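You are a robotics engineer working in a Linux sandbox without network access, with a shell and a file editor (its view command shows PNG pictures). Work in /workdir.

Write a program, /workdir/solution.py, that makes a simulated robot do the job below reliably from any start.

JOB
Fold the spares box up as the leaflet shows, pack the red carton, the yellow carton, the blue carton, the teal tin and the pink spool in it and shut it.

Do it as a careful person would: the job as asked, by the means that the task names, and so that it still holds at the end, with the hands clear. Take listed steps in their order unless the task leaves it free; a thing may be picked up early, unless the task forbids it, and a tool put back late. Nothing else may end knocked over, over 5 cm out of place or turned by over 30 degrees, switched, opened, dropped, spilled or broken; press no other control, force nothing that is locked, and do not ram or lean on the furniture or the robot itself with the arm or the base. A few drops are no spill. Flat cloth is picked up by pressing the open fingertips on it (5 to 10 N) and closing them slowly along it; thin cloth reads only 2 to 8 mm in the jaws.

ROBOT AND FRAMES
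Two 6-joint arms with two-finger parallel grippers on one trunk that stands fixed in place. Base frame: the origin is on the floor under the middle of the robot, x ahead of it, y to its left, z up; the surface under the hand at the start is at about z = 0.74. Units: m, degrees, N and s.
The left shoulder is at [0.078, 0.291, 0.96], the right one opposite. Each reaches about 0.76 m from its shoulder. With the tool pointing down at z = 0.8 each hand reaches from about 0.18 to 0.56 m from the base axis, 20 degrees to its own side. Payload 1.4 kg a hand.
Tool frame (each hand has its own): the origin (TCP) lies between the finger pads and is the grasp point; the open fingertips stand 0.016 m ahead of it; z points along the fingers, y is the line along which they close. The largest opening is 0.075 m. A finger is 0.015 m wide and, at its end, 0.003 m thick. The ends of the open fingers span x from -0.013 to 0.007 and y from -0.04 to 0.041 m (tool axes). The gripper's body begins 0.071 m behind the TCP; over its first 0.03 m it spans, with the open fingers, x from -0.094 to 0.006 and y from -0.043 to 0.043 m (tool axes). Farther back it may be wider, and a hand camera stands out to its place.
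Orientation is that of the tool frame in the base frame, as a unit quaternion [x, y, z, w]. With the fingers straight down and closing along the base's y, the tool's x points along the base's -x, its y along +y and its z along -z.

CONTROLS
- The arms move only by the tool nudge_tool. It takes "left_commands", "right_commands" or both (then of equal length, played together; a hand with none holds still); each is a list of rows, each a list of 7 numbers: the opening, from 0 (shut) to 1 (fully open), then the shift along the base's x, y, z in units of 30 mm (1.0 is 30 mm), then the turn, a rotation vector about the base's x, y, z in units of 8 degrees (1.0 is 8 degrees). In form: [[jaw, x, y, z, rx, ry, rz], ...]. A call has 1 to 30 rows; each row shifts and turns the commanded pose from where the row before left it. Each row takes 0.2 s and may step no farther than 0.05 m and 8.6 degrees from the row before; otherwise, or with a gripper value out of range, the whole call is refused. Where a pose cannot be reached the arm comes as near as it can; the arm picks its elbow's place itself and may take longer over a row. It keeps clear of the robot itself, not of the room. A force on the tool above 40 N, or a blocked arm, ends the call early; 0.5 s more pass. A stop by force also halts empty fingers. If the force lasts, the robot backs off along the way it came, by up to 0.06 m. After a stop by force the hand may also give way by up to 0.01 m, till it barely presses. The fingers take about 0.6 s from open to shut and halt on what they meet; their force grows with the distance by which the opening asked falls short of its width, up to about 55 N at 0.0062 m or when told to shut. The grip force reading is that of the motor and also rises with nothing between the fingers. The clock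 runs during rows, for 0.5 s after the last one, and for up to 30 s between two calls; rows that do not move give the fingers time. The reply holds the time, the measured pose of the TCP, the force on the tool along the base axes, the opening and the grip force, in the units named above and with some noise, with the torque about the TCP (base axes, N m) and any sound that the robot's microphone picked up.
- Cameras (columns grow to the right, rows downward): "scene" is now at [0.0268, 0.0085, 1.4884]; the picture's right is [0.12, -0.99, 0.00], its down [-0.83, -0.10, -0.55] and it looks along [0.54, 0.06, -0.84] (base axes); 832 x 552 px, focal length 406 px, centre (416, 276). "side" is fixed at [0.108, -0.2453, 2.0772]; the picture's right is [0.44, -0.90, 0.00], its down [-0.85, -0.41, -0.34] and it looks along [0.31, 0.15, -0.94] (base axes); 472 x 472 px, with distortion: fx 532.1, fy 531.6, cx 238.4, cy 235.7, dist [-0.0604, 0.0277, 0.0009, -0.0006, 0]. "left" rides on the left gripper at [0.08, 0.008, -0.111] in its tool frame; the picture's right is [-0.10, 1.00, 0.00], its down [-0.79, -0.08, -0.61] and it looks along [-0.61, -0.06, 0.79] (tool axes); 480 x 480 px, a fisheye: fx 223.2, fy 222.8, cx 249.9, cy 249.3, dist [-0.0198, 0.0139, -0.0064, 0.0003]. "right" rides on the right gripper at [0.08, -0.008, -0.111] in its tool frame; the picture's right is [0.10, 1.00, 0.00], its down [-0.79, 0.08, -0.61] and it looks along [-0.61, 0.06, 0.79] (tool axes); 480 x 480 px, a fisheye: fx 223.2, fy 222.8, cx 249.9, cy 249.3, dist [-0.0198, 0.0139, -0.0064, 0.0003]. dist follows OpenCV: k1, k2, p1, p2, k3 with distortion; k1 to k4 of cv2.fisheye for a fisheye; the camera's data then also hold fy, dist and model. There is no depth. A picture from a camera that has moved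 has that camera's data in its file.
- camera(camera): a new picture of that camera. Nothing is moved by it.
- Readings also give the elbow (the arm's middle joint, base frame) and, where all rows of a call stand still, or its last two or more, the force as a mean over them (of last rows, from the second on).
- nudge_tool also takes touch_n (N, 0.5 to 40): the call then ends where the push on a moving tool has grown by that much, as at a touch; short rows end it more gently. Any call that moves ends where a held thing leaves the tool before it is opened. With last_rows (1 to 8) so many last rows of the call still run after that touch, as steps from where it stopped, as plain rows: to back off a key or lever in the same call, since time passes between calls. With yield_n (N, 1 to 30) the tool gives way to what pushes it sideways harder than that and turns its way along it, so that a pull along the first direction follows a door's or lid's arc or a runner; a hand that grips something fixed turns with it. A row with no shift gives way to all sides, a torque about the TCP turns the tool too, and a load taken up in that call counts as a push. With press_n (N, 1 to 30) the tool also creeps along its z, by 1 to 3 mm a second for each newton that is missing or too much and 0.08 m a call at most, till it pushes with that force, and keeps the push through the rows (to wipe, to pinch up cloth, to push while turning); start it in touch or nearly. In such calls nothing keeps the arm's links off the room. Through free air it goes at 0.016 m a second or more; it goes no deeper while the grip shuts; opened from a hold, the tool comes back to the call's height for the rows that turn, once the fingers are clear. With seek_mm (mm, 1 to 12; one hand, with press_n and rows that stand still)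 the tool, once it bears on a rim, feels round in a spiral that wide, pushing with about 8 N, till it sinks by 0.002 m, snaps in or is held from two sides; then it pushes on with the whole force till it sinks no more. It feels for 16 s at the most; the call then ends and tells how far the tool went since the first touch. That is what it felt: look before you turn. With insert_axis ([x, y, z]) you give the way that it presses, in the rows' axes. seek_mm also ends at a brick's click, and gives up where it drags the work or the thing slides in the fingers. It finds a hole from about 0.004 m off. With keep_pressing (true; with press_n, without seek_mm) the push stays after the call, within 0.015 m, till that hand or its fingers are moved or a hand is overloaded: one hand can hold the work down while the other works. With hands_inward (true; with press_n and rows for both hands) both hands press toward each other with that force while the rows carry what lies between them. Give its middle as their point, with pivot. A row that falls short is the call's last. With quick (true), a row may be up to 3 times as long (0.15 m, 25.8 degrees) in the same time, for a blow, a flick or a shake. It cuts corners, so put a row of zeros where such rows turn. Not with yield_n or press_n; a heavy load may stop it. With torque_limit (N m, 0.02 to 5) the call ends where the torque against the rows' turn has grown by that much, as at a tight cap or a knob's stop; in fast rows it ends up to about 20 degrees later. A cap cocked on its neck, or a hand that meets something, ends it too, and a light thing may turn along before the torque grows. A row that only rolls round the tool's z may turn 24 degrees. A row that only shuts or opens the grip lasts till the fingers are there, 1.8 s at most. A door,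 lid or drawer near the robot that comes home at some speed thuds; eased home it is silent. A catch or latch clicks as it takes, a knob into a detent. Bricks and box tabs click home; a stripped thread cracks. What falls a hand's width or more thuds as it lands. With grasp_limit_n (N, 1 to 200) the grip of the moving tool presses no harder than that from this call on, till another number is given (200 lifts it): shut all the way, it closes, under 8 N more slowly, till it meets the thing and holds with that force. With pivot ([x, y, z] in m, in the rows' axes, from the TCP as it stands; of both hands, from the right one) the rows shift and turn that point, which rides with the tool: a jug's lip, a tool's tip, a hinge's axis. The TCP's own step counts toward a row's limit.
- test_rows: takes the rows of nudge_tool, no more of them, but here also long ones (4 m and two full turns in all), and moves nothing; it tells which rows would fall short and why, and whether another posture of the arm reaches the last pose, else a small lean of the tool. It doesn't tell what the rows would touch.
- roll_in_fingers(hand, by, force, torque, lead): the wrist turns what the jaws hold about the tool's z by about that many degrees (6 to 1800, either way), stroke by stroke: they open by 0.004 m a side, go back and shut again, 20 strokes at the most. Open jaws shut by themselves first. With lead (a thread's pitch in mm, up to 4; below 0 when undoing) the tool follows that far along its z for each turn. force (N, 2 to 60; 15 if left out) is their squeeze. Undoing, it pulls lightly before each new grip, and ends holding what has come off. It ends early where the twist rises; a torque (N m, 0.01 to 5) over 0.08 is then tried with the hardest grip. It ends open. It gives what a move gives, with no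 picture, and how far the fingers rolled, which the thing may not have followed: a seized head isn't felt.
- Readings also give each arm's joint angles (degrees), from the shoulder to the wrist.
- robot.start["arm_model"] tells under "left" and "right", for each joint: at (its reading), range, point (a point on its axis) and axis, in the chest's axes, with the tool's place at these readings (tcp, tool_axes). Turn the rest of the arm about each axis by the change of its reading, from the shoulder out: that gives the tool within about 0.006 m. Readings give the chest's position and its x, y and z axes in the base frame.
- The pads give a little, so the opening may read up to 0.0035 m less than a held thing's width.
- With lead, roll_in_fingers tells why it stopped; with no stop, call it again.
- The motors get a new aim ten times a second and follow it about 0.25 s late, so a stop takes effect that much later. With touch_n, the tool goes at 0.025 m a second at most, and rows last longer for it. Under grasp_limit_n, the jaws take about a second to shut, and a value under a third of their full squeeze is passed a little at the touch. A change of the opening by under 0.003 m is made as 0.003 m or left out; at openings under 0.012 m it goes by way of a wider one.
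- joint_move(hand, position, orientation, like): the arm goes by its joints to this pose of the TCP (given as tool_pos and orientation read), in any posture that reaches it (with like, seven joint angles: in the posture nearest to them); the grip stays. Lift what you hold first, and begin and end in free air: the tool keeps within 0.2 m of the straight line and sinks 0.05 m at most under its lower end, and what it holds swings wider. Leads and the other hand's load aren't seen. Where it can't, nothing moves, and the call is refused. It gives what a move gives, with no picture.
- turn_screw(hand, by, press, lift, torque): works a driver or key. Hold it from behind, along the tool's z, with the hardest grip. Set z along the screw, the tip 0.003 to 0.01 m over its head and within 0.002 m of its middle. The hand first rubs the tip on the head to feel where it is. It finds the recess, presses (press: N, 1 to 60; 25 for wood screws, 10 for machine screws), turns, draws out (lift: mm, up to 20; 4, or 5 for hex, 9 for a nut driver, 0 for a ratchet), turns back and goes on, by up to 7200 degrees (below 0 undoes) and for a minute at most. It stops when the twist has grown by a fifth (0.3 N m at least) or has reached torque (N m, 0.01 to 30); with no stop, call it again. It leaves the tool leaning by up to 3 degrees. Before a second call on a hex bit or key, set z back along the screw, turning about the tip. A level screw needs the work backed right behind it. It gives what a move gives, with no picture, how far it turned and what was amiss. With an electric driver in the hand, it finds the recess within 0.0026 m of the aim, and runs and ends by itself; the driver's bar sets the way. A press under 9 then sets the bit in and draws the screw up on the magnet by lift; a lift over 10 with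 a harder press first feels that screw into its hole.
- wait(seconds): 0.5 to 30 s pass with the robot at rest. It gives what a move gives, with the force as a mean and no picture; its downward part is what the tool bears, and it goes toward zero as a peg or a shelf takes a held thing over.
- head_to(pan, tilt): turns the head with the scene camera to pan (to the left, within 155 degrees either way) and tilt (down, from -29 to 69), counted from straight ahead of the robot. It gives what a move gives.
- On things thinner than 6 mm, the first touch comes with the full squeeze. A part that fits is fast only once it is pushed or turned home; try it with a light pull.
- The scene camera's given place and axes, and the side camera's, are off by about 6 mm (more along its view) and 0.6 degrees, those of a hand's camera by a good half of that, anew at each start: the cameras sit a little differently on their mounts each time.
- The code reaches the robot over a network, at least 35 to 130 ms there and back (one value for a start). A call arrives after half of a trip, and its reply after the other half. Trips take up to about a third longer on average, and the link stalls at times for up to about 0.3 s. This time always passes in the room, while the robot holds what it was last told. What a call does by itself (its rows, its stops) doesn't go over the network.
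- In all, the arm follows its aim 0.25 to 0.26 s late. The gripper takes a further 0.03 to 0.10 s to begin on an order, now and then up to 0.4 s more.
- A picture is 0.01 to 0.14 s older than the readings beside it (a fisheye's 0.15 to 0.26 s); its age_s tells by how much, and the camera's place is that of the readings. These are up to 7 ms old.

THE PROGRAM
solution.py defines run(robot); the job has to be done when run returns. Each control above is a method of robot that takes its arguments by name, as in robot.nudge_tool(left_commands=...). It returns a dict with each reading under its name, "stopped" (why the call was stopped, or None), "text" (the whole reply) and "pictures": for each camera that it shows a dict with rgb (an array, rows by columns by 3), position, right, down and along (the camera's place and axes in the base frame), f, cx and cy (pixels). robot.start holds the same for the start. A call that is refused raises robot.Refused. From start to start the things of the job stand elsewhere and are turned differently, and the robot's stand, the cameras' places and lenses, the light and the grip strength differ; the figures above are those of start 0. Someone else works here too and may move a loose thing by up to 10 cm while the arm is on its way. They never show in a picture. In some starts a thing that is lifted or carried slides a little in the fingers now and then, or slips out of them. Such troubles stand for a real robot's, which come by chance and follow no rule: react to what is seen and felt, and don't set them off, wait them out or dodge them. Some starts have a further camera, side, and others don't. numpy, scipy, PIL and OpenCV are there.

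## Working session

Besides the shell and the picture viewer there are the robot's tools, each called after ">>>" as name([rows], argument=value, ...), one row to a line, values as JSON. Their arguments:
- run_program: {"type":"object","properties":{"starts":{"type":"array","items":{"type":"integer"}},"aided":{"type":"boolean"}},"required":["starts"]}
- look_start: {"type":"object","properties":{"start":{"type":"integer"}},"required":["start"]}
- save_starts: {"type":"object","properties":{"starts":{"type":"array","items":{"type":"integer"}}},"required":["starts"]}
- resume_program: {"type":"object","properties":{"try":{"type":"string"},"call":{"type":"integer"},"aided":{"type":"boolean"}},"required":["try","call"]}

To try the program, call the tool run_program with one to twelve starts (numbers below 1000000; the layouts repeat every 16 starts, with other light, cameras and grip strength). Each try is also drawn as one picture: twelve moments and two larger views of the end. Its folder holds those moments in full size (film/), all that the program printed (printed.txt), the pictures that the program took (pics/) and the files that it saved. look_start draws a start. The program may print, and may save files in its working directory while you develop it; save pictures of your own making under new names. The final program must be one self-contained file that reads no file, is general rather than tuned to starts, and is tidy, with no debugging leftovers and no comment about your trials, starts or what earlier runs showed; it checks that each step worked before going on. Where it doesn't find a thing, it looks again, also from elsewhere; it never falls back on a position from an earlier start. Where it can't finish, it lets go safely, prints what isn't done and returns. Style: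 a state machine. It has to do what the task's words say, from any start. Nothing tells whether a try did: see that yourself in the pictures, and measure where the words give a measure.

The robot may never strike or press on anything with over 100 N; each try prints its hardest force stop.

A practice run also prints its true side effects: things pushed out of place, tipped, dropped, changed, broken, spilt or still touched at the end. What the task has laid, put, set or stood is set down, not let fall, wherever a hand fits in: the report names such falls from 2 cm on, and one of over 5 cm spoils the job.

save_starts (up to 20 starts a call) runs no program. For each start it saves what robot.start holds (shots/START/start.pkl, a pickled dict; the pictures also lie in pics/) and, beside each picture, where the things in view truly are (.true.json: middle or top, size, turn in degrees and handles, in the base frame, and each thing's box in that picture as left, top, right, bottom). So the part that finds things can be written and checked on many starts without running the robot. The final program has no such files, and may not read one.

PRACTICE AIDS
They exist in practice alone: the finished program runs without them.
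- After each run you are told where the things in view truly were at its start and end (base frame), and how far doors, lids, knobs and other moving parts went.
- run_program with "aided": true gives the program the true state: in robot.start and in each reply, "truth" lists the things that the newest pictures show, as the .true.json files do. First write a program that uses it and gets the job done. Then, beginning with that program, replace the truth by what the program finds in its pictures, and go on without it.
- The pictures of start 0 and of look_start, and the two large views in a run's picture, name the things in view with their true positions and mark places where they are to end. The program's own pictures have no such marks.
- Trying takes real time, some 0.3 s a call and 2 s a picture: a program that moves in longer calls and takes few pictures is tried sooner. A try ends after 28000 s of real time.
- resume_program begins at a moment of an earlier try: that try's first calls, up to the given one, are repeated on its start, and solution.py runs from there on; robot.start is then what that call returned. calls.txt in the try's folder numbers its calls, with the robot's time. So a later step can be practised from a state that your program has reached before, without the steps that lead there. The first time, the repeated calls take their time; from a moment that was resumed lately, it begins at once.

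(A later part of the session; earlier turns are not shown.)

>>> run_program(starts=[12,24,26,36,38,30,39,25,21,14], aided=true)

```text
start 12: the program ran to its end; ended at 1797 s after 759 calls; force stops 0; side effects: none; picture: runs/094_start12/film.png
truly, at the start (base frame, m): spares box middle [0.499, -0.279, 0.741], turned 164.0 degrees; red carton middle [0.364, -0.008, 0.751], turned -109.0 degrees; spares box inside top [0.499, -0.28, 0.743], turned 164.0 degrees; yellow carton middle [0.509, 0.046, 0.751], turned -110.0 degrees; blue carton middle [0.609, -0.011, 0.751], turned -81.0 degrees; teal tin middle [0.421, 0.096, 0.751], turned -119.0 degrees; pink spool middle [0.546, 0.124, 0.748], turned -99.0 degrees; spares box right side middle [0.378, -0.245, 0.741], turned to 0.0 degrees (shut 90.0, open 0.0); spares box right front ear middle [0.409, -0.131, 0.741], turned to -0.0 degrees (shut 90.0, open 0.0); spares box right back ear middle [0.347, -0.356, 0.741], turned to 0.0 degrees (shut 90.0, open 0.0); spares box front wall middle [0.53, -0.167, 0.741], turned to -0.0 degrees (shut 90.0, open 0.0); spares box wall top middle [0.538, -0.14, 0.741], turned to -0.0 degrees (shut 90.0, open 0.0); spares box inner wall middle [0.545, -0.113, 0.741], turned to 0.0 degrees (shut 90.0, open 0.0); spares box back wall middle [0.468, -0.391, 0.741], turned to -0.0 degrees (shut 90.0, open 0.0); spares box right lid wing middle [0.325, -0.469, 0.741], turned to 0.0 degrees (shut 90.0, open 0.0); spares box left side middle [0.621, -0.313, 0.741], turned to 0.0 degrees (shut 90.0, open 0.0)
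truly, at the end (base frame, m): spares box middle [0.406, -0.127, 0.741], turned -175.0 degrees; red carton middle [0.403, -0.094, 0.754], turned -86.0 degrees; yellow carton middle [0.343, -0.096, 0.754], turned -87.0 degrees; blue carton middle [0.462, -0.09, 0.754], turned -89.0 degrees; teal tin middle [0.367, -0.172, 0.754], turned -133.0 degrees; pink spool middle [0.447, -0.166, 0.751], turned -119.0 degrees; spares box right back ear middle [0.34, -0.221, 0.766], turned to 89.5 degrees (shut 90.0, open 0.0); spares box back wall middle [0.414, -0.219, 0.766], turned to 87.7 degrees (shut 90.0, open 0.0)
truly, parts that move: spares box right side turns from 90 (shut) to 0 (open) degrees: 0 at the start, 0 to 160.7 on the way, 90.3 at the end; spares box right front ear turns from 90 (shut) to 0 (open) degrees: -0 at the start, -77.6 to 155.8 on the way, 89.6 at the end; spares box right back ear turns from 90 (shut) to 0 (open) degrees: 0 at the start, -77.6 to 160.8 on the way, 89.5 at the end; spares box front wall turns from 90 (shut) to 0 (open) degrees: -0 at the start, -2.1 to 90.5 on the way, 89.4 at the end; spares box wall top turns from 90 (shut) to 0 (open) degrees: -0 at the start, -0.1 to 97.4 on the way, 88.8 at the end; spares box inner wall turns from 90 (shut) to 0 (open) degrees: 0 at the start, 0 to 99.1 on the way, 90.3 at the end; spares box back wall turns from 90 (shut) to 0 (open) degrees: -0 at the start, -0.7 to 90.5 on the way, 87.7 at the end; spares box right lid wing turns from 90 (shut) to 0 (open) degrees: 0 at the start, 0 to 158 on the way, 87.9 at the end
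Trouble while packing the spares: the teal tin isn't where it was seen
The box is folded, packed and shut.

start 24: the program ran to its end; ended at 1708 s after 726 calls; force stops 0; side effects: none; picture: runs/094_start24/film.png
truly, at the start (base frame, m): spares box middle [0.494, -0.167, 0.741], turned 166.0 degrees; red carton middle [0.358, 0.141, 0.751], turned -77.0 degrees; spares box inside top [0.494, -0.169, 0.743], turned 166.0 degrees; yellow carton middle [0.459, 0.153, 0.751], turned -86.0 degrees; blue carton middle [0.556, 0.129, 0.751], turned -61.0 degrees; teal tin middle [0.435, 0.221, 0.751], turned -83.0 degrees; pink spool middle [0.554, 0.216, 0.748], turned -97.0 degrees; spares box right side middle [0.372, -0.137, 0.741], turned to 0.0 degrees (shut 90.0, open 0.0); spares box right front ear middle [0.4, -0.023, 0.741], turned to -0.0 degrees (shut 90.0, open 0.0); spares box right back ear middle [0.345, -0.25, 0.741], turned to 0.0 degrees (shut 90.0, open 0.0); spares box front wall middle [0.522, -0.054, 0.741], turned to -0.0 degrees (shut 90.0, open 0.0); spares box inner wall middle [0.535, -0.001, 0.741], turned to 0.0 degrees (shut 90.0, open 0.0); spares box wall top middle [0.529, -0.027, 0.741], turned to -0.0 degrees (shut 90.0, open 0.0); spares box back wall middle [0.467, -0.28, 0.741], turned to -0.0 degrees (shut 90.0, open 0.0); spares box right lid wing middle [0.327, -0.364, 0.741], turned to 0.0 degrees (shut 90.0, open 0.0); spares box lid middle [0.441, -0.388, 0.741], turned to 0.0 degrees (shut 90.0, open 0.0)
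truly, at the end (base frame, m): spares box middle [0.458, -0.052, 0.741], turned -166.0 degrees; red carton middle [0.458, -0.028, 0.754], turned -81.0 degrees; spares box inside top [0.458, -0.054, 0.743], turned -166.0 degrees; yellow carton middle [0.394, -0.033, 0.754], turned -75.0 degrees; blue carton middle [0.51, -0.005, 0.754], turned -76.0 degrees; teal tin middle [0.429, -0.102, 0.754], turned -108.0 degrees; pink spool middle [0.506, -0.085, 0.751], turned -128.0 degrees
truly, parts that move: spares box right side turns from 90 (shut) to 0 (open) degrees: 0 at the start, 0 to 161.5 on the way, 90 at the end; spares box right front ear turns from 90 (shut) to 0 (open) degrees: -0 at the start, -78.9 to 157.7 on the way, 89.6 at the end; spares box right back ear turns from 90 (shut) to 0 (open) degrees: 0 at the start, -78.9 to 162.3 on the way, 89.5 at the end; spares box front wall turns from 90 (shut) to 0 (open) degrees: -0 at the start, -2 to 90.9 on the way, 89.4 at the end; spares box inner wall turns from 90 (shut) to 0 (open) degrees: 0 at the start, 0 to 109.4 on the way, 93 at the end; spares box wall top turns from 90 (shut) to 0 (open) degrees: -0 at the start, -0.3 to 97 on the way, 86.2 at the end; spares box back wall turns from 90 (shut) to 0 (open) degrees: -0 at the start, -0.5 to 90.5 on the way, 88.1 at the end; spares box right lid wing turns from 90 (shut) to 0 (open) degrees: 0 at the start, 0 to 157.7 on the way, 87.9 at the end
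Trouble while packing the spares: the red carton isn't where it was seen
The box is folded, packed and shut.

start 26: the program ran to its end; ended at 1703 s after 700 calls; force stops 0; side effects: none; picture: runs/094_start26/film.png
truly, at the start (base frame, m): spares box middle [0.389, -0.111, 0.741], turned 166.0 degrees; red carton middle [0.27, 0.18, 0.751], turned -78.0 degrees; spares box inside top [0.389, -0.113, 0.743], turned 166.0 degrees; yellow carton middle [0.358, 0.161, 0.751], turned -92.0 degrees; blue carton middle [0.455, 0.184, 0.751], turned -76.0 degrees; teal tin middle [0.292, 0.279, 0.751], turned -118.0 degrees; pink spool middle [0.375, 0.255, 0.748], turned -81.0 degrees; spares box right side middle [0.267, -0.08, 0.741], turned to 0.0 degrees (shut 90.0, open 0.0); spares box right front ear middle [0.296, 0.034, 0.741], turned to -0.0 degrees (shut 90.0, open 0.0); spares box front wall middle [0.418, 0.001, 0.741], turned to -0.0 degrees (shut 90.0, open 0.0); spares box wall top middle [0.425, 0.028, 0.741], turned to -0.0 degrees (shut 90.0, open 0.0); spares box right back ear middle [0.239, -0.193, 0.741], turned to 0.0 degrees (shut 90.0, open 0.0); spares box inner wall middle [0.431, 0.055, 0.741], turned to 0.0 degrees (shut 90.0, open 0.0); spares box back wall middle [0.361, -0.224, 0.741], turned to -0.0 degrees (shut 90.0, open 0.0); spares box left side middle [0.511, -0.142, 0.741], turned to 0.0 degrees (shut 90.0, open 0.0); spares box left front ear middle [0.54, -0.028, 0.741], turned to -0.0 degrees (shut 90.0, open 0.0)
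truly, at the end (base frame, m): spares box middle [0.34, -0.11, 0.741], turned -171.0 degrees; red carton middle [0.342, -0.078, 0.754], turned -84.0 degrees; spares box inside top [0.34, -0.111, 0.743], turned -171.0 degrees; yellow carton middle [0.279, -0.086, 0.754], turned -81.0 degrees; teal tin middle [0.308, -0.161, 0.754], turned -138.0 degrees; pink spool middle [0.384, -0.149, 0.751], turned -132.0 degrees; spares box right back ear middle [0.28, -0.208, 0.766], turned to 89.5 degrees (shut 90.0, open 0.0); spares box back wall middle [0.354, -0.201, 0.766], turned to 89.1 degrees (shut 90.0, open 0.0)
truly, parts that move: spares box right side turns from 90 (shut) to 0 (open) degrees: 0 at the start, 0 to 161.1 on the way, 89.5 at the end; spares box right front ear turns from 90 (shut) to 0 (open) degrees: -0 at the start, -78.6 to 156.6 on the way, 89.6 at the end; spares box front wall turns from 90 (shut) to 0 (open) degrees: -0 at the start, -1.4 to 90.5 on the way, 89.4 at the end; spares box wall top turns from 90 (shut) to 0 (open) degrees: -0 at the start, -0.3 to 98.3 on the way, 88.1 at the end; spares box right back ear turns from 90 (shut) to 0 (open) degrees: 0 at the start, -78.5 to 158.4 on the way, 89.5 at the end; spares box inner wall turns from 90 (shut) to 0 (open) degrees: 0 at the start, 0 to 109.7 on the way, 91.1 at the end; spares box back wall turns from 90 (shut) to 0 (open) degrees: -0 at the start, -1.6 to 90.5 on the way, 89.1 at the end; spares box left side turns from 90 (shut) to 0 (open) degrees: 0 at the start, 0 to 161 on the way, 89.8 at the end
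The box is folded, packed and shut.

start 36: the program ran to its end; ended at 1720 s after 744 calls; force stops 0; side effects: none; picture: runs/094_start36/film.png
truly, at the start (base frame, m): spares box middle [0.488, -0.106, 0.741], turned -176.0 degrees; red carton middle [0.311, 0.168, 0.751], turned -63.0 degrees; spares box inside top [0.488, -0.108, 0.743], turned -176.0 degrees; yellow carton middle [0.435, 0.168, 0.751], turned -76.0 degrees; blue carton middle [0.58, 0.209, 0.751], turned -82.0 degrees; teal tin middle [0.385, 0.277, 0.751], turned -98.0 degrees; pink spool middle [0.479, 0.255, 0.748], turned -82.0 degrees; spares box right front ear middle [0.355, 0.004, 0.741], turned to -0.0 degrees (shut 90.0, open 0.0); spares box right side middle [0.362, -0.114, 0.741], turned to 0.0 degrees (shut 90.0, open 0.0); spares box right back ear middle [0.37, -0.229, 0.741], turned to 0.0 degrees (shut 90.0, open 0.0); spares box front wall middle [0.481, 0.01, 0.741], turned to -0.0 degrees (shut 90.0, open 0.0); spares box wall top middle [0.479, 0.038, 0.741], turned to -0.0 degrees (shut 90.0, open 0.0); spares box inner wall middle [0.478, 0.065, 0.741], turned to 0.0 degrees (shut 90.0, open 0.0); spares box back wall middle [0.495, -0.222, 0.741], turned to -0.0 degrees (shut 90.0, open 0.0); spares box right lid wing middle [0.386, -0.343, 0.741], turned to 0.0 degrees (shut 90.0, open 0.0); spares box left front ear middle [0.607, 0.019, 0.741], turned to -0.0 degrees (shut 90.0, open 0.0)
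truly, at the end (base frame, m): spares box middle [0.382, -0.088, 0.741], turned -172.0 degrees; red carton middle [0.382, -0.054, 0.754], turned -82.0 degrees; spares box inside top [0.382, -0.09, 0.743], turned -172.0 degrees; yellow carton middle [0.32, -0.065, 0.754], turned -81.0 degrees; blue carton middle [0.438, -0.046, 0.754], turned -83.0 degrees; teal tin middle [0.343, -0.131, 0.754], turned -144.0 degrees; pink spool middle [0.42, -0.12, 0.751], turned -129.0 degrees; spares box right back ear middle [0.32, -0.186, 0.766], turned to 89.5 degrees (shut 90.0, open 0.0)
truly, parts that move: spares box right front ear turns from 90 (shut) to 0 (open) degrees: -0 at the start, -78.9 to 156.5 on the way, 89.6 at the end; spares box right side turns from 90 (shut) to 0 (open) degrees: 0 at the start, 0 to 161.1 on the way, 89.5 at the end; spares box right back ear turns from 90 (shut) to 0 (open) degrees: 0 at the start, -73 to 161 on the way, 89.5 at the end; spares box front wall turns from 90 (shut) to 0 (open) degrees: -0 at the start, -1.5 to 90.9 on the way, 89.4 at the end; spares box wall top turns from 90 (shut) to 0 (open) degrees: -0 at the start, -0.4 to 98 on the way, 86.6 at the end; spares box inner wall turns from 90 (shut) to 0 (open) degrees: 0 at the start, 0 to 110.4 on the way, 92.6 at the end; spares box back wall turns from 90 (shut) to 0 (open) degrees: -0 at the start, -0.4 to 90.5 on the way, 89.3 at the end; spares box right lid wing turns from 90 (shut) to 0 (open) degrees: 0 at the start, -0.6 to 157.4 on the way, 87.9 at the end
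Trouble while packing the spares: stopped in row 7 (left hand): the held thing left the tool; the commanded pose is now the measured one
Trouble while packing the spares: the teal tin isn't where it was seen
The box is folded, packed and shut.

start 38: the program ran to its end; ended at 1924 s after 791 calls; force stops 0; side effects: none; picture: runs/094_start38/film.png
truly, at the start (base frame, m): spares box middle [0.451, -0.1, 0.741], turned 170.0 degrees; red carton middle [0.325, 0.161, 0.751], turned -89.0 degrees; spares box inside top [0.45, -0.102, 0.743], turned 170.0 degrees; yellow carton middle [0.414, 0.178, 0.751], turned -103.0 degrees; blue carton middle [0.528, 0.202, 0.751], turned -96.0 degrees; teal tin middle [0.364, 0.268, 0.751], turned -99.0 degrees; pink spool middle [0.458, 0.275, 0.748], turned -93.0 degrees; spares box right side middle [0.326, -0.078, 0.741], turned to 0.0 degrees (shut 90.0, open 0.0); spares box right front ear middle [0.347, 0.037, 0.741], turned to -0.0 degrees (shut 90.0, open 0.0); spares box right back ear middle [0.306, -0.192, 0.741], turned to 0.0 degrees (shut 90.0, open 0.0); spares box front wall middle [0.471, 0.014, 0.741], turned to -0.0 degrees (shut 90.0, open 0.0); spares box wall top middle [0.476, 0.042, 0.741], turned to -0.0 degrees (shut 90.0, open 0.0); spares box back wall middle [0.43, -0.215, 0.741], turned to -0.0 degrees (shut 90.0, open 0.0); spares box inner wall middle [0.481, 0.069, 0.741], turned to 0.0 degrees (shut 90.0, open 0.0); spares box right lid wing middle [0.296, -0.307, 0.741], turned to 0.0 degrees (shut 90.0, open 0.0); spares box lid middle [0.411, -0.324, 0.741], turned to 0.0 degrees (shut 90.0, open 0.0)
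truly, at the end (base frame, m): spares box middle [0.363, -0.101, 0.741], turned -167.0 degrees; red carton middle [0.363, -0.073, 0.754], turned -78.0 degrees; spares box inside top [0.363, -0.102, 0.743], turned -167.0 degrees; yellow carton middle [0.303, -0.085, 0.754], turned 103.0 degrees; blue carton middle [0.415, -0.057, 0.754], turned -77.0 degrees; teal tin middle [0.334, -0.152, 0.754], turned -143.0 degrees; pink spool middle [0.411, -0.137, 0.751], turned -137.0 degrees; spares box right back ear middle [0.311, -0.204, 0.766], turned to 89.6 degrees (shut 90.0, open 0.0)
truly, parts that move: spares box right side turns from 90 (shut) to 0 (open) degrees: 0 at the start, 0 to 161.2 on the way, 89.4 at the end; spares box right front ear turns from 90 (shut) to 0 (open) degrees: -0 at the start, -78.9 to 157.6 on the way, 89.6 at the end; spares box right back ear turns from 90 (shut) to 0 (open) degrees: 0 at the start, -78.9 to 160.5 on the way, 89.6 at the end; spares box front wall turns from 90 (shut) to 0 (open) degrees: -0 at the start, -0.7 to 90.5 on the way, 89.4 at the end; spares box wall top turns from 90 (shut) to 0 (open) degrees: -0 at the start, -0.4 to 96.7 on the way, 88.6 at the end; spares box back wall turns from 90 (shut) to 0 (open) degrees: -0 at the start, -0.6 to 90.5 on the way, 89.8 at the end; spares box inner wall turns from 90 (shut) to 0 (open) degrees: 0 at the start, 0 to 109.9 on the way, 90.5 at the end; spares box right lid wing turns from 90 (shut) to 0 (open) degrees: 0 at the start, 0 to 157.6 on the way, 88.1 at the end
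Trouble while rolling the inner wall over: stopped in row 10 (left hand): the held thing left the tool; the commanded pose is now the measured one
Trouble while packing the spares: the red carton isn't where it was seen
The box is folded, packed and shut.

start 30: the program ran to its end; ended at 1953 s after 807 calls; force stops 1, the hardest at 42 N; side effects: none; picture: runs/094_start30/film.png
truly, at the start (base frame, m): spares box middle [0.348, -0.234, 0.741], turned 179.0 degrees; red carton middle [0.229, 0.063, 0.751], turned -99.0 degrees; spares box inside top [0.348, -0.235, 0.743], turned 179.0 degrees; yellow carton middle [0.339, 0.069, 0.751], turned -97.0 degrees; blue carton middle [0.427, 0.086, 0.751], turned -105.0 degrees; teal tin middle [0.272, 0.161, 0.751], turned -117.0 degrees; pink spool middle [0.36, 0.175, 0.748], turned -87.0 degrees; spares box front wall middle [0.351, -0.118, 0.741], turned to -0.0 degrees (shut 90.0, open 0.0); spares box wall top middle [0.352, -0.09, 0.741], turned to -0.0 degrees (shut 90.0, open 0.0); spares box inner wall middle [0.353, -0.062, 0.741], turned to 0.0 degrees (shut 90.0, open 0.0); spares box right front ear middle [0.225, -0.113, 0.741], turned to -0.0 degrees (shut 90.0, open 0.0); spares box left front ear middle [0.477, -0.12, 0.741], turned to -0.0 degrees (shut 90.0, open 0.0); spares box right side middle [0.222, -0.231, 0.741], turned to 0.0 degrees (shut 90.0, open 0.0); spares box left side middle [0.474, -0.237, 0.741], turned to 0.0 degrees (shut 90.0, open 0.0); spares box back wall middle [0.345, -0.35, 0.741], turned to -0.0 degrees (shut 90.0, open 0.0); spares box right back ear middle [0.219, -0.346, 0.741], turned to 0.0 degrees (shut 90.0, open 0.0)
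truly, at the end (base frame, m): spares box middle [0.38, -0.103, 0.741], turned -175.0 degrees; red carton middle [0.381, -0.072, 0.754], turned -81.0 degrees; yellow carton middle [0.319, -0.076, 0.754], turned -83.0 degrees; blue carton middle [0.433, -0.068, 0.754], turned 96.0 degrees; teal tin middle [0.339, -0.154, 0.754], turned -104.0 degrees; pink spool middle [0.417, -0.143, 0.751], turned -121.0 degrees; spares box right back ear middle [0.314, -0.198, 0.766], turned to 89.5 degrees (shut 90.0, open 0.0)
truly, parts that move: spares box front wall turns from 90 (shut) to 0 (open) degrees: -0 at the start, -1 to 90.5 on the way, 89.4 at the end; spares box wall top turns from 90 (shut) to 0 (open) degrees: -0 at the start, -0.4 to 97.3 on the way, 86.7 at the end; spares box inner wall turns from 90 (shut) to 0 (open) degrees: 0 at the start, 0 to 108.2 on the way, 92.4 at the end; spares box right front ear turns from 90 (shut) to 0 (open) degrees: -0 at the start, -32.2 to 158.4 on the way, 89.6 at the end; spares box left front ear turns from 90 (shut) to 0 (open) degrees: -0 at the start, -78.1 to 157.8 on the way, 89.6 at the end; spares box right side turns from 90 (shut) to 0 (open) degrees: 0 at the start, 0 to 149.4 on the way, 89.5 at the end; spares box left side turns from 90 (shut) to 0 (open) degrees: 0 at the start, 0 to 161 on the way, 89.9 at the end; spares box back wall turns from 90 (shut) to 0 (open) degrees: -0 at the start, -1.3 to 90.5 on the way, 89 at the end
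Trouble while raising the sides: stopped in row 17 (right hand): the force on the tool passed its limit at 42 N (the readings are from after the stop); the commanded pose is now the measured one
Trouble while packing the spares: the red carton isn't where it was seen
The box is folded, packed and shut.

start 39: the program ran to its end; ended at 1911 s after 800 calls; force stops 1, the hardest at 40 N; side effects: none; picture: runs/094_start39/film.png
truly, at the start (base frame, m): spares box middle [0.334, -0.203, 0.741], turned 167.0 degrees; red carton middle [0.244, 0.022, 0.751], turned -124.0 degrees; spares box inside top [0.333, -0.204, 0.743], turned 167.0 degrees; yellow carton middle [0.354, 0.028, 0.751], turned -74.0 degrees; blue carton middle [0.465, 0.059, 0.751], turned -90.0 degrees; teal tin middle [0.328, 0.123, 0.751], turned -79.0 degrees; pink spool middle [0.402, 0.114, 0.748], turned -91.0 degrees; spares box back wall middle [0.308, -0.316, 0.741], turned to -0.0 degrees (shut 90.0, open 0.0); spares box right side middle [0.211, -0.175, 0.741], turned to 0.0 degrees (shut 90.0, open 0.0); spares box left side middle [0.457, -0.23, 0.741], turned to 0.0 degrees (shut 90.0, open 0.0); spares box front wall middle [0.359, -0.089, 0.741], turned to -0.0 degrees (shut 90.0, open 0.0); spares box right back ear middle [0.185, -0.288, 0.741], turned to 0.0 degrees (shut 90.0, open 0.0); spares box left back ear middle [0.431, -0.343, 0.741], turned to 0.0 degrees (shut 90.0, open 0.0); spares box wall top middle [0.366, -0.062, 0.741], turned to -0.0 degrees (shut 90.0, open 0.0); spares box inner wall middle [0.372, -0.035, 0.741], turned to -0.0 degrees (shut 90.0, open 0.0); spares box right front ear middle [0.237, -0.06, 0.741],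 turned to -0.0 degrees (shut 90.0, open 0.0)
truly, at the end (base frame, m): spares box middle [0.391, -0.06, 0.741], turned 172.0 degrees; red carton middle [0.396, -0.028, 0.754], turned -97.0 degrees; spares box inside top [0.39, -0.062, 0.743], turned 172.0 degrees; yellow carton middle [0.337, -0.018, 0.754], turned -97.0 degrees; blue carton middle [0.455, -0.034, 0.754], turned -97.0 degrees; teal tin middle [0.344, -0.098, 0.754], turned -123.0 degrees; pink spool middle [0.422, -0.11, 0.751], turned -133.0 degrees; spares box right front ear middle [0.331, 0.037, 0.766], turned to 89.6 degrees (shut 90.0, open 0.0)
truly, parts that move: spares box back wall turns from 90 (shut) to 0 (open) degrees: -0 at the start, -0.9 to 90.5 on the way, 89.4 at the end; spares box right side turns from 90 (shut) to 0 (open) degrees: 0 at the start, 0 to 161.1 on the way, 90.2 at the end; spares box left side turns from 90 (shut) to 0 (open) degrees: 0 at the start, 0 to 160.7 on the way, 89.1 at the end; spares box front wall turns from 90 (shut) to 0 (open) degrees: -0 at the start, -0.9 to 90.5 on the way, 89.4 at the end; spares box right back ear turns from 90 (shut) to 0 (open) degrees: 0 at the start, -78.3 to 161.3 on the way, 89.6 at the end; spares box left back ear turns from 90 (shut) to 0 (open) degrees: 0 at the start, -75.7 to 162 on the way, 89.5 at the end; spares box wall top turns from 90 (shut) to 0 (open) degrees: -0 at the start, -0.5 to 97.3 on the way, 85.2 at the end; spares box inner wall turns from 90 (shut) to 0 (open) degrees: -0 at the start, -0 to 108.5 on the way, 93.9 at the end
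Trouble while raising the sides: stopped in row 5 (right hand): the force on the tool passed its limit at 40 N (the readings are from after the stop); the commanded pose is now the measured one
The box is folded, packed and shut.

start 25: the program ran to its end; ended at 1838 s after 747 calls; force stops 0; side effects: none; picture: runs/094_start25/film.png
truly, at the start (base frame, m): spares box middle [0.452, -0.171, 0.741], turned 169.0 degrees; red carton middle [0.33, 0.105, 0.751], turned -77.0 degrees; spares box inside top [0.452, -0.173, 0.743], turned 169.0 degrees; yellow carton middle [0.48, 0.12, 0.751], turned -77.0 degrees; blue carton middle [0.57, 0.095, 0.751], turned -86.0 degrees; teal tin middle [0.419, 0.197, 0.751], turned -60.0 degrees; pink spool middle [0.508, 0.221, 0.748], turned -94.0 degrees; spares box right side middle [0.328, -0.147, 0.741], turned to 0.0 degrees (shut 90.0, open 0.0); spares box right front ear middle [0.35, -0.032, 0.741], turned to -0.0 degrees (shut 90.0, open 0.0); spares box right back ear middle [0.307, -0.261, 0.741], turned to 0.0 degrees (shut 90.0, open 0.0); spares box front wall middle [0.474, -0.057, 0.741], turned to -0.0 degrees (shut 90.0, open 0.0); spares box back wall middle [0.43, -0.285, 0.741], turned to -0.0 degrees (shut 90.0, open 0.0); spares box inner wall middle [0.484, -0.003, 0.741], turned to 0.0 degrees (shut 90.0, open 0.0); spares box wall top middle [0.479, -0.03, 0.741], turned to -0.0 degrees (shut 90.0, open 0.0); spares box right lid wing middle [0.295, -0.376, 0.741], turned to 0.0 degrees (shut 90.0, open 0.0); spares box lid middle [0.409, -0.394, 0.741], turned to 0.0 degrees (shut 90.0, open 0.0)
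truly, at the end (base frame, m): spares box middle [0.414, -0.051, 0.741], turned 177.0 degrees; red carton middle [0.417, -0.019, 0.754], turned -93.0 degrees; spares box inside top [0.414, -0.053, 0.743], turned 177.0 degrees; yellow carton middle [0.357, -0.018, 0.754], turned -92.0 degrees; blue carton middle [0.474, -0.021, 0.754], turned -94.0 degrees; teal tin middle [0.37, -0.09, 0.754], turned -118.0 degrees; pink spool middle [0.447, -0.095, 0.751], turned -150.0 degrees
truly, parts that move: spares box right side turns from 90 (shut) to 0 (open) degrees: 0 at the start, 0 to 161 on the way, 89.4 at the end; spares box right front ear turns from 90 (shut) to 0 (open) degrees: -0 at the start, -78.6 to 157.4 on the way, 89.6 at the end; spares box right back ear turns from 90 (shut) to 0 (open) degrees: 0 at the start, -78.6 to 161.2 on the way, 89.6 at the end; spares box front wall turns from 90 (shut) to 0 (open) degrees: -0 at the start, -1.8 to 90.6 on the way, 89.4 at the end; spares box back wall turns from 90 (shut) to 0 (open) degrees: -0 at the start, -0.7 to 90.5 on the way, 90 at the end; spares box inner wall turns from 90 (shut) to 0 (open) degrees: 0 at the start, 0 to 110.1 on the way, 92.1 at the end; spares box wall top turns from 90 (shut) to 0 (open) degrees: -0 at the start, -0.4 to 97.4 on the way, 87 at the end; spares box right lid wing turns from 90 (shut) to 0 (open) degrees: 0 at the start, -0.2 to 157.6 on the way, 88.1 at the end
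Trouble while folding the ears in: the right hand hasn't closed on the card
The box is folded, packed and shut.

start 21: the program ran to its end; ended at 2476 s after 1041 calls; force stops 0; side effects: none; picture: runs/094_start21/film.png
truly, at the start (base frame, m): spares box middle [0.452, -0.274, 0.741], turned 175.0 degrees; red carton middle [0.325, 0.064, 0.751], turned -63.0 degrees; spares box inside top [0.452, -0.276, 0.743], turned 175.0 degrees; yellow carton middle [0.418, 0.035, 0.751], turned -88.0 degrees; blue carton middle [0.536, 0.047, 0.751], turned -92.0 degrees; teal tin middle [0.414, 0.126, 0.751], turned -110.0 degrees; pink spool middle [0.499, 0.175, 0.748], turned -85.0 degrees; spares box right side middle [0.326, -0.263, 0.741], turned to 0.0 degrees (shut 90.0, open 0.0); spares box right front ear middle [0.337, -0.146, 0.741], turned to -0.0 degrees (shut 90.0, open 0.0); spares box front wall middle [0.462, -0.158, 0.741], turned to -0.0 degrees (shut 90.0, open 0.0); spares box wall top middle [0.465, -0.131, 0.741], turned to -0.0 degrees (shut 90.0, open 0.0); spares box right back ear middle [0.316, -0.379, 0.741], turned to 0.0 degrees (shut 90.0, open 0.0); spares box inner wall middle [0.467, -0.103, 0.741], turned to -0.0 degrees (shut 90.0, open 0.0); spares box back wall middle [0.442, -0.39, 0.741], turned to -0.0 degrees (shut 90.0, open 0.0); spares box left side middle [0.578, -0.285, 0.741], turned to 0.0 degrees (shut 90.0, open 0.0); spares box left front ear middle [0.588, -0.168, 0.741], turned to -0.0 degrees (shut 90.0, open 0.0)
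truly, at the end (base frame, m): spares box middle [0.369, -0.104, 0.741], turned 152.0 degrees; red carton middle [0.385, -0.076, 0.754], turned -117.0 degrees; spares box inside top [0.368, -0.105, 0.743], turned 152.0 degrees; yellow carton middle [0.333, -0.048, 0.754], turned -116.0 degrees; blue carton middle [0.437, -0.106, 0.754], turned -118.0 degrees; teal tin middle [0.311, -0.124, 0.754], turned -164.0 degrees; pink spool middle [0.38, -0.164, 0.751], turned -164.0 degrees; spares box left back ear middle [0.393, -0.217, 0.766], turned to 89.6 degrees (shut 90.0, open 0.0); spares box back wall middle [0.326, -0.185, 0.766], turned to 89.8 degrees (shut 90.0, open 0.0)
truly, parts that move: spares box right side turns from 90 (shut) to 0 (open) degrees: 0 at the start, 0 to 161.3 on the way, 90.2 at the end; spares box right front ear turns from 90 (shut) to 0 (open) degrees: -0 at the start, -78.9 to 156.9 on the way, 89.6 at the end; spares box front wall turns from 90 (shut) to 0 (open) degrees: -0 at the start, -0.9 to 90.6 on the way, 89.4 at the end; spares box wall top turns from 90 (shut) to 0 (open) degrees: -0 at the start, -0.2 to 98.1 on the way, 84 at the end; spares box right back ear turns from 90 (shut) to 0 (open) degrees: 0 at the start, -78.9 to 160.7 on the way, 89.6 at the end; spares box inner wall turns from 90 (shut) to 0 (open) degrees: -0 at the start, -0 to 110.3 on the way, 95.2 at the end; spares box back wall turns from 90 (shut) to 0 (open) degrees: -0 at the start, -0.7 to 91.1 on the way, 89.8 at the end; spares box left side turns from 90 (shut) to 0 (open) degrees: 0 at the start, 0 to 153.3 on the way, 89 at the end
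Trouble while folding the ears in: the right hand hasn't closed on the card
Trouble while folding the ears in: the right hand hasn't closed on the card
Trouble while shutting the lid: the wings don't go into the box
Trouble while shutting the lid: the wings don't go into the box
Trouble while shutting the lid: the wings don't go into the box
Trouble while shutting the lid: the wings don't go into the box
The box is folded, packed and shut.

start 14: the program ran to its end; ended at 1869 s after 790 calls; force stops 0; side effects: none; picture: runs/094_start14/film.png
truly, at the start (base frame, m): spares box middle [0.348, -0.234, 0.741], turned 179.0 degrees; red carton middle [0.229, 0.063, 0.751], turned -99.0 degrees; spares box inside top [0.348, -0.235, 0.743], turned 179.0 degrees; yellow carton middle [0.339, 0.069, 0.751], turned -97.0 degrees; blue carton middle [0.427, 0.086, 0.751], turned -105.0 degrees; teal tin middle [0.272, 0.161, 0.751], turned -117.0 degrees; pink spool middle [0.36, 0.175, 0.748], turned -87.0 degrees; spares box right front ear middle [0.225, -0.113, 0.741], turned to -0.0 degrees (shut 90.0, open 0.0); spares box inner wall middle [0.353, -0.062, 0.741], turned to 0.0 degrees (shut 90.0, open 0.0); spares box wall top middle [0.352, -0.09, 0.741], turned to -0.0 degrees (shut 90.0, open 0.0); spares box front wall middle [0.351, -0.117, 0.741], turned to -0.0 degrees (shut 90.0, open 0.0); spares box right side middle [0.222, -0.23, 0.741], turned to 0.0 degrees (shut 90.0, open 0.0); spares box left front ear middle [0.477, -0.119, 0.741], turned to -0.0 degrees (shut 90.0, open 0.0); spares box right back ear middle [0.219, -0.346, 0.741], turned to 0.0 degrees (shut 90.0, open 0.0); spares box left side middle [0.474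, -0.237, 0.741], turned to 0.0 degrees (shut 90.0, open 0.0); spares box back wall middle [0.345, -0.35, 0.741], turned to -0.0 degrees (shut 90.0, open 0.0)
truly, at the end (base frame, m): spares box middle [0.382, -0.079, 0.741], turned -176.0 degrees; red carton middle [0.385, -0.048, 0.754], turned -85.0 degrees; yellow carton middle [0.321, -0.049, 0.754], turned -86.0 degrees; teal tin middle [0.345, -0.124, 0.754], turned -102.0 degrees; pink spool middle [0.417, -0.123, 0.751], turned -121.0 degrees; spares box right back ear middle [0.314, -0.172, 0.766], turned to 89.6 degrees (shut 90.0, open 0.0)
truly, parts that move: spares box right front ear turns from 90 (shut) to 0 (open) degrees: -0 at the start, -78.8 to 154.9 on the way, 89.6 at the end; spares box inner wall turns from 90 (shut) to 0 (open) degrees: 0 at the start, 0 to 107.1 on the way, 91.3 at the end; spares box wall top turns from 90 (shut) to 0 (open) degrees: -0 at the start, -0.3 to 97.9 on the way, 87.8 at the end; spares box front wall turns from 90 (shut) to 0 (open) degrees: -0 at the start, -1.6 to 90.5 on the way, 89.4 at the end; spares box right side turns from 90 (shut) to 0 (open) degrees: 0 at the start, 0 to 161.1 on the way, 89.4 at the end; spares box left front ear turns from 90 (shut) to 0 (open) degrees: -0 at the start, -77.4 to 159.8 on the way, 89.6 at the end; spares box right back ear turns from 90 (shut) to 0 (open) degrees: 0 at the start, -77 to 161 on the way, 89.6 at the end; spares box left side turns from 90 (shut) to 0 (open) degrees: 0 at the start, 0 to 160.8 on the way, 89.4 at the end
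Trouble while packing the spares: the red carton isn't where it was seen
The box is folded, packed and shut.
```

```bash
cd /workdir && ./sm 94
```

```text
12:  Sn10 ~ Sn93 Sf0 ~ Sf89 BEf88,Sf88 ~ BEn87,Sn89 ~ FEf84,Sf88 FEn19,Sn92 FEn88,Sn90 IW11 ~ FW37,IW18 ~ !390click FW88,WT76(84),IW102(95) FW90,WT85(91),IW94(88) ~ BW32,L6 ~ Wf85,BW36,L8 ~ Wn58,BW36,L8 ~ Wn86,BW37,L8 Fl84(75),BW25,L7 ~R Y ~B ~T <<the teal tin isn't where it was seen close_look<pa..t was seen close_look<pack_spare>> T P L62 BW89,L86,Fl92 BW90,L93,Fl88 END 759 t=1795 cpu 241 SHUT
14:  Sf10 Sf89 Sn1 ~ ~ Sn88 ~ BEf72(86),Sf89 BEf86,Sf88 BEn27,Sn88 BEn83,Sn87 FEf30,Sf90 FEf84,Sf89 ~ FEn81,Sn88 IW9(14) FW37,IW14 ~ !418click FW90,WT77,IW101 FW90,WT82(90),IW101(89) ~ BW29,L8 ~ Wf67,BW34,L9 ~ Wf88,BW33,L9 ~ Wn57,BW32,L11 ~ Wn87,BW34,L8 Fl74,BW21,L11 R <<the red carton isn't where it was seen close_look<..t was seen close_look<pack_spare>> R Y ~B T P L67 BW89,L83,Fl89 BW92,L91,Fl88 END 790 t=1868 cpu 249 SHUT
21:  Sn6 Sn90 Sf-0 ~ Sf89 ~ BEf-34(86),Sf89 <<the right hand hasn't closed on the card close_on_.. the card close_on_card<fold_ear>> BEf-33(86),Sf89 <<the right hand hasn't closed on the card close_on_.. the card close_on_card<fold_ear>> BEf71(86),Sf88 BEf83(89),Sf89 ~ BEn82,Sn89 ~ FEf83,Sf87 ~ FEn89,Sn88 IW10 FW40,IW9(14) ~ FW88,WT75,IW103 !465click FW90,WT87,IW93 ~ BW31,L9 ~ Wf88,BW33,L9 ~ Wn55,BW35,L5 Wn86,BW35,L6 Fl78,BW24,L8 ~R Y ~B T P L41 <<the wings don't go into the box shut_lid..s don't go into the box shut_lid>> BW44,L20,Fl71 ~ Wf88,BW43,L18 <<the wings don't go into the box swing_lid<shut_lid.. into the box swing_lid<shut_lid>> BW41,L24,Fl66 ~ <<the wings don't go into the box swing_lid<shut_lid.. into the box swing_lid<shut_lid>> BW43,L24,Fl65 Wn86,BW41,L24 ~ Fl76,BW15,L24 L49 BW93,L84(43),Fl92(85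) L42 <<the wings don't go into the box shut_lid..s don't go into the box shut_lid>> BW43,L27,Fl78 ~ Wf88,BW44,L22 L83(63) BW89,L82,Fl92 BW92,L94,Fl88 END 1041 t=2475 cpu 309 SHUT
24:  Sn4 Sn7 Sn96 Sf-0 ~ Sf87 BEf89,Sf86 ~ BEn88,Sn88 ~ FEf84,Sf85 ~ FEn81,Sn88 FEn86,Sn88 IW9 FW37,IW14 FW87,WT76,IW100 !404click FW90,WT89,IW94 ~ BW33,L5 ~ Wf86,BW36,L7 ~ Wn57,BW36,L8 ~ Wn88,BW38,L4 Fl74,BW23,L8 R <<the red carton isn't where it was seen close_look<..t was seen close_look<pack_spare>> R Y ~B T P L64 BW88,L88,Fl93 BW89,L94,Fl88 END 726 t=1706 cpu 206 SHUT
25:  Sn10 Sn93 Sf1 ~ Sf7 Sf89 ~ <<the right hand hasn't closed on the card close_on_.. the card close_on_card<fold_ear>> BEf-17,Sf79 BEf94(87),Sf86 BEn27,Sn88 BEn86,Sn87 ~ FEf86,Sf85 ~ FEn83,Sn88 IW12 FW36,IW15 ~ !420click FW90,WT79,IW103 FW90,WT93,IW92 ~ BW31,L8 ~ Wf86,BW36,L8 ~ Wn56,BW37,L5 ~ Wn88,BW38,L2 Fl74,BW24,L7 R Y ~B T P L66 BW88,L83,Fl91 BW91,L91,Fl88 END 747 t=1836 cpu 229 SHUT
26:  Sf9 Sf91 Sn9 Sn89 BEf90,Sf90 BEn31,Sn88 BEn89,Sn87 FEf26,Sf90 FEf85,Sf88 ~ FEn84,Sn87 IW10 FW37,IW14 !365click FW89,WT79,IW102 FW89,WT87,IW94 ~ BW28,L10 ~ Wf83,BW36,L8 ~ Wn56,BW38,L6 ~ Wn88,BW36,L6 Fl74,BW23,L9 ~R Y ~B T P L58 BW91,L77,Fl95 BW91,L92,Fl88 END 700 t=1702 cpu 194 SHUT
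30:  Sf9 Sf89 Sn1 ~ ~ Sn85 !191['stopped in row 17 (right hand): the force on the tool passed its lim <<stopped in row 17 (right hand): the force on the t..play<move<go<go<heave<sweep_side>> Sn90 ~ BEf86,Sf88 BEn23,Sn88 BEn88,Sn87 FEf23,Sf90 FEf85,Sf89 FEn31,Sn90 ~ FEn83,Sn89 IW-4(13) FW36,IW15 !446click FW90,WT78,IW102 FW90,WT79(89),IW100(90) ~ BW31,L7 Wf61,BW31,L7 ~ Wf85,BW33,L8 ~ Wn58,BW34,L8 ~ Wn87,BW35,L7 Fl74,BW24,L9 R <<the red carton isn't where it was seen close_look<..t was seen close_look<pack_spare>> R Y ~B T P L67 BW88,L85,Fl90 BW89,L94,Fl88 END 807 t=1951 cpu 262 SHUT
36:  Sn7 Sn91 Sf0 ~ Sf87 BEf87,Sf85 ~ BEn90,Sn88 ~ FEf85,Sf84 ~ FEn80,Sn88 FEn85,Sn88 IW11 FW38,IW14 ~ FW89,WT78,IW102 !393click FW90,WT84(89),IW95(90) ~ BW30,L10 ~ Wf83,BW31,L11 ~ Wn55,BW32,L10 ~ Wn89,BW32,L9 Fl89(74),BW19,L14 R <<stopped in row 7 (left hand): the held thing left ..d one play<move<go<go<pack_spare>> R Y ~B T <<the teal tin isn't where it was seen close_look<pa..t was seen close_look<pack_spare>> T P L68 BW81(88),L90(82),Fl89 BW90,L92,Fl88 END 744 t=1719 cpu 212 SHUT
38:  Sn9 Sn90 Sf1 ~ ~ Sf88 BEf90,Sf88 ~ BEn90,Sn88 ~ FEf28,Sf90 FEf93(86),Sf88 ~ FEn88,Sn88 IW12 FW35,IW19 <<stopped in row 10 (left hand): the held thing left..ed one play<move<go<go<roll_over>> FW53,WT48,IW15 FW90,WT81,IW89(102) !429click FW90,WT81(90),IW90 ~ BW30,L9 ~ Wf90(85),BW35,L7 ~ Wn56,BW36,L7 ~ Wn89,BW36,L6 Fl60(75),BW24,L9 Fl80,BW22,L9 ~R <<the red carton isn't where it was seen close_look<..t was seen close_look<pack_spare>> R Y ~B T P L64 BW91,L84,Fl93 BW91,L92,Fl88 END 791 t=1923 cpu 224 SHUT
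39:  !67['stopped in row 5 (right hand): the force on the tool passed its limi <<stopped in row 5 (right hand): the force on the to..play<move<go<go<pinch<start_side>> Sf6 Sf10 ~ Sf90 Sn1 ~ Sn89 ~ BEf12,Sf89 BEf89,Sf88 BEn81(86),Sn88 ~ FEf27,Sf90 FEf94(86),Sf87 ~ FEn89(84),Sn88 IW10 FW36,IW21(14) ~ !436click FW89,WT76,IW104 FW90,WT94,IW91 ~{raise_lid f6} !475 BW33,L8 ~ Wf63,BW33,L7 {bend f26} R Y B T P ~ Wf91,BW36,L6 ~ Wn62,BW35,L7 ~ Wn86,BW37,L4 Fl79,BW24,L9 L55 BW91,L88,Fl62(92) L85 BW90,L89,Fl92 BW91,L92,Fl88 END 800 t=1909 cpu 292 SHUT
```

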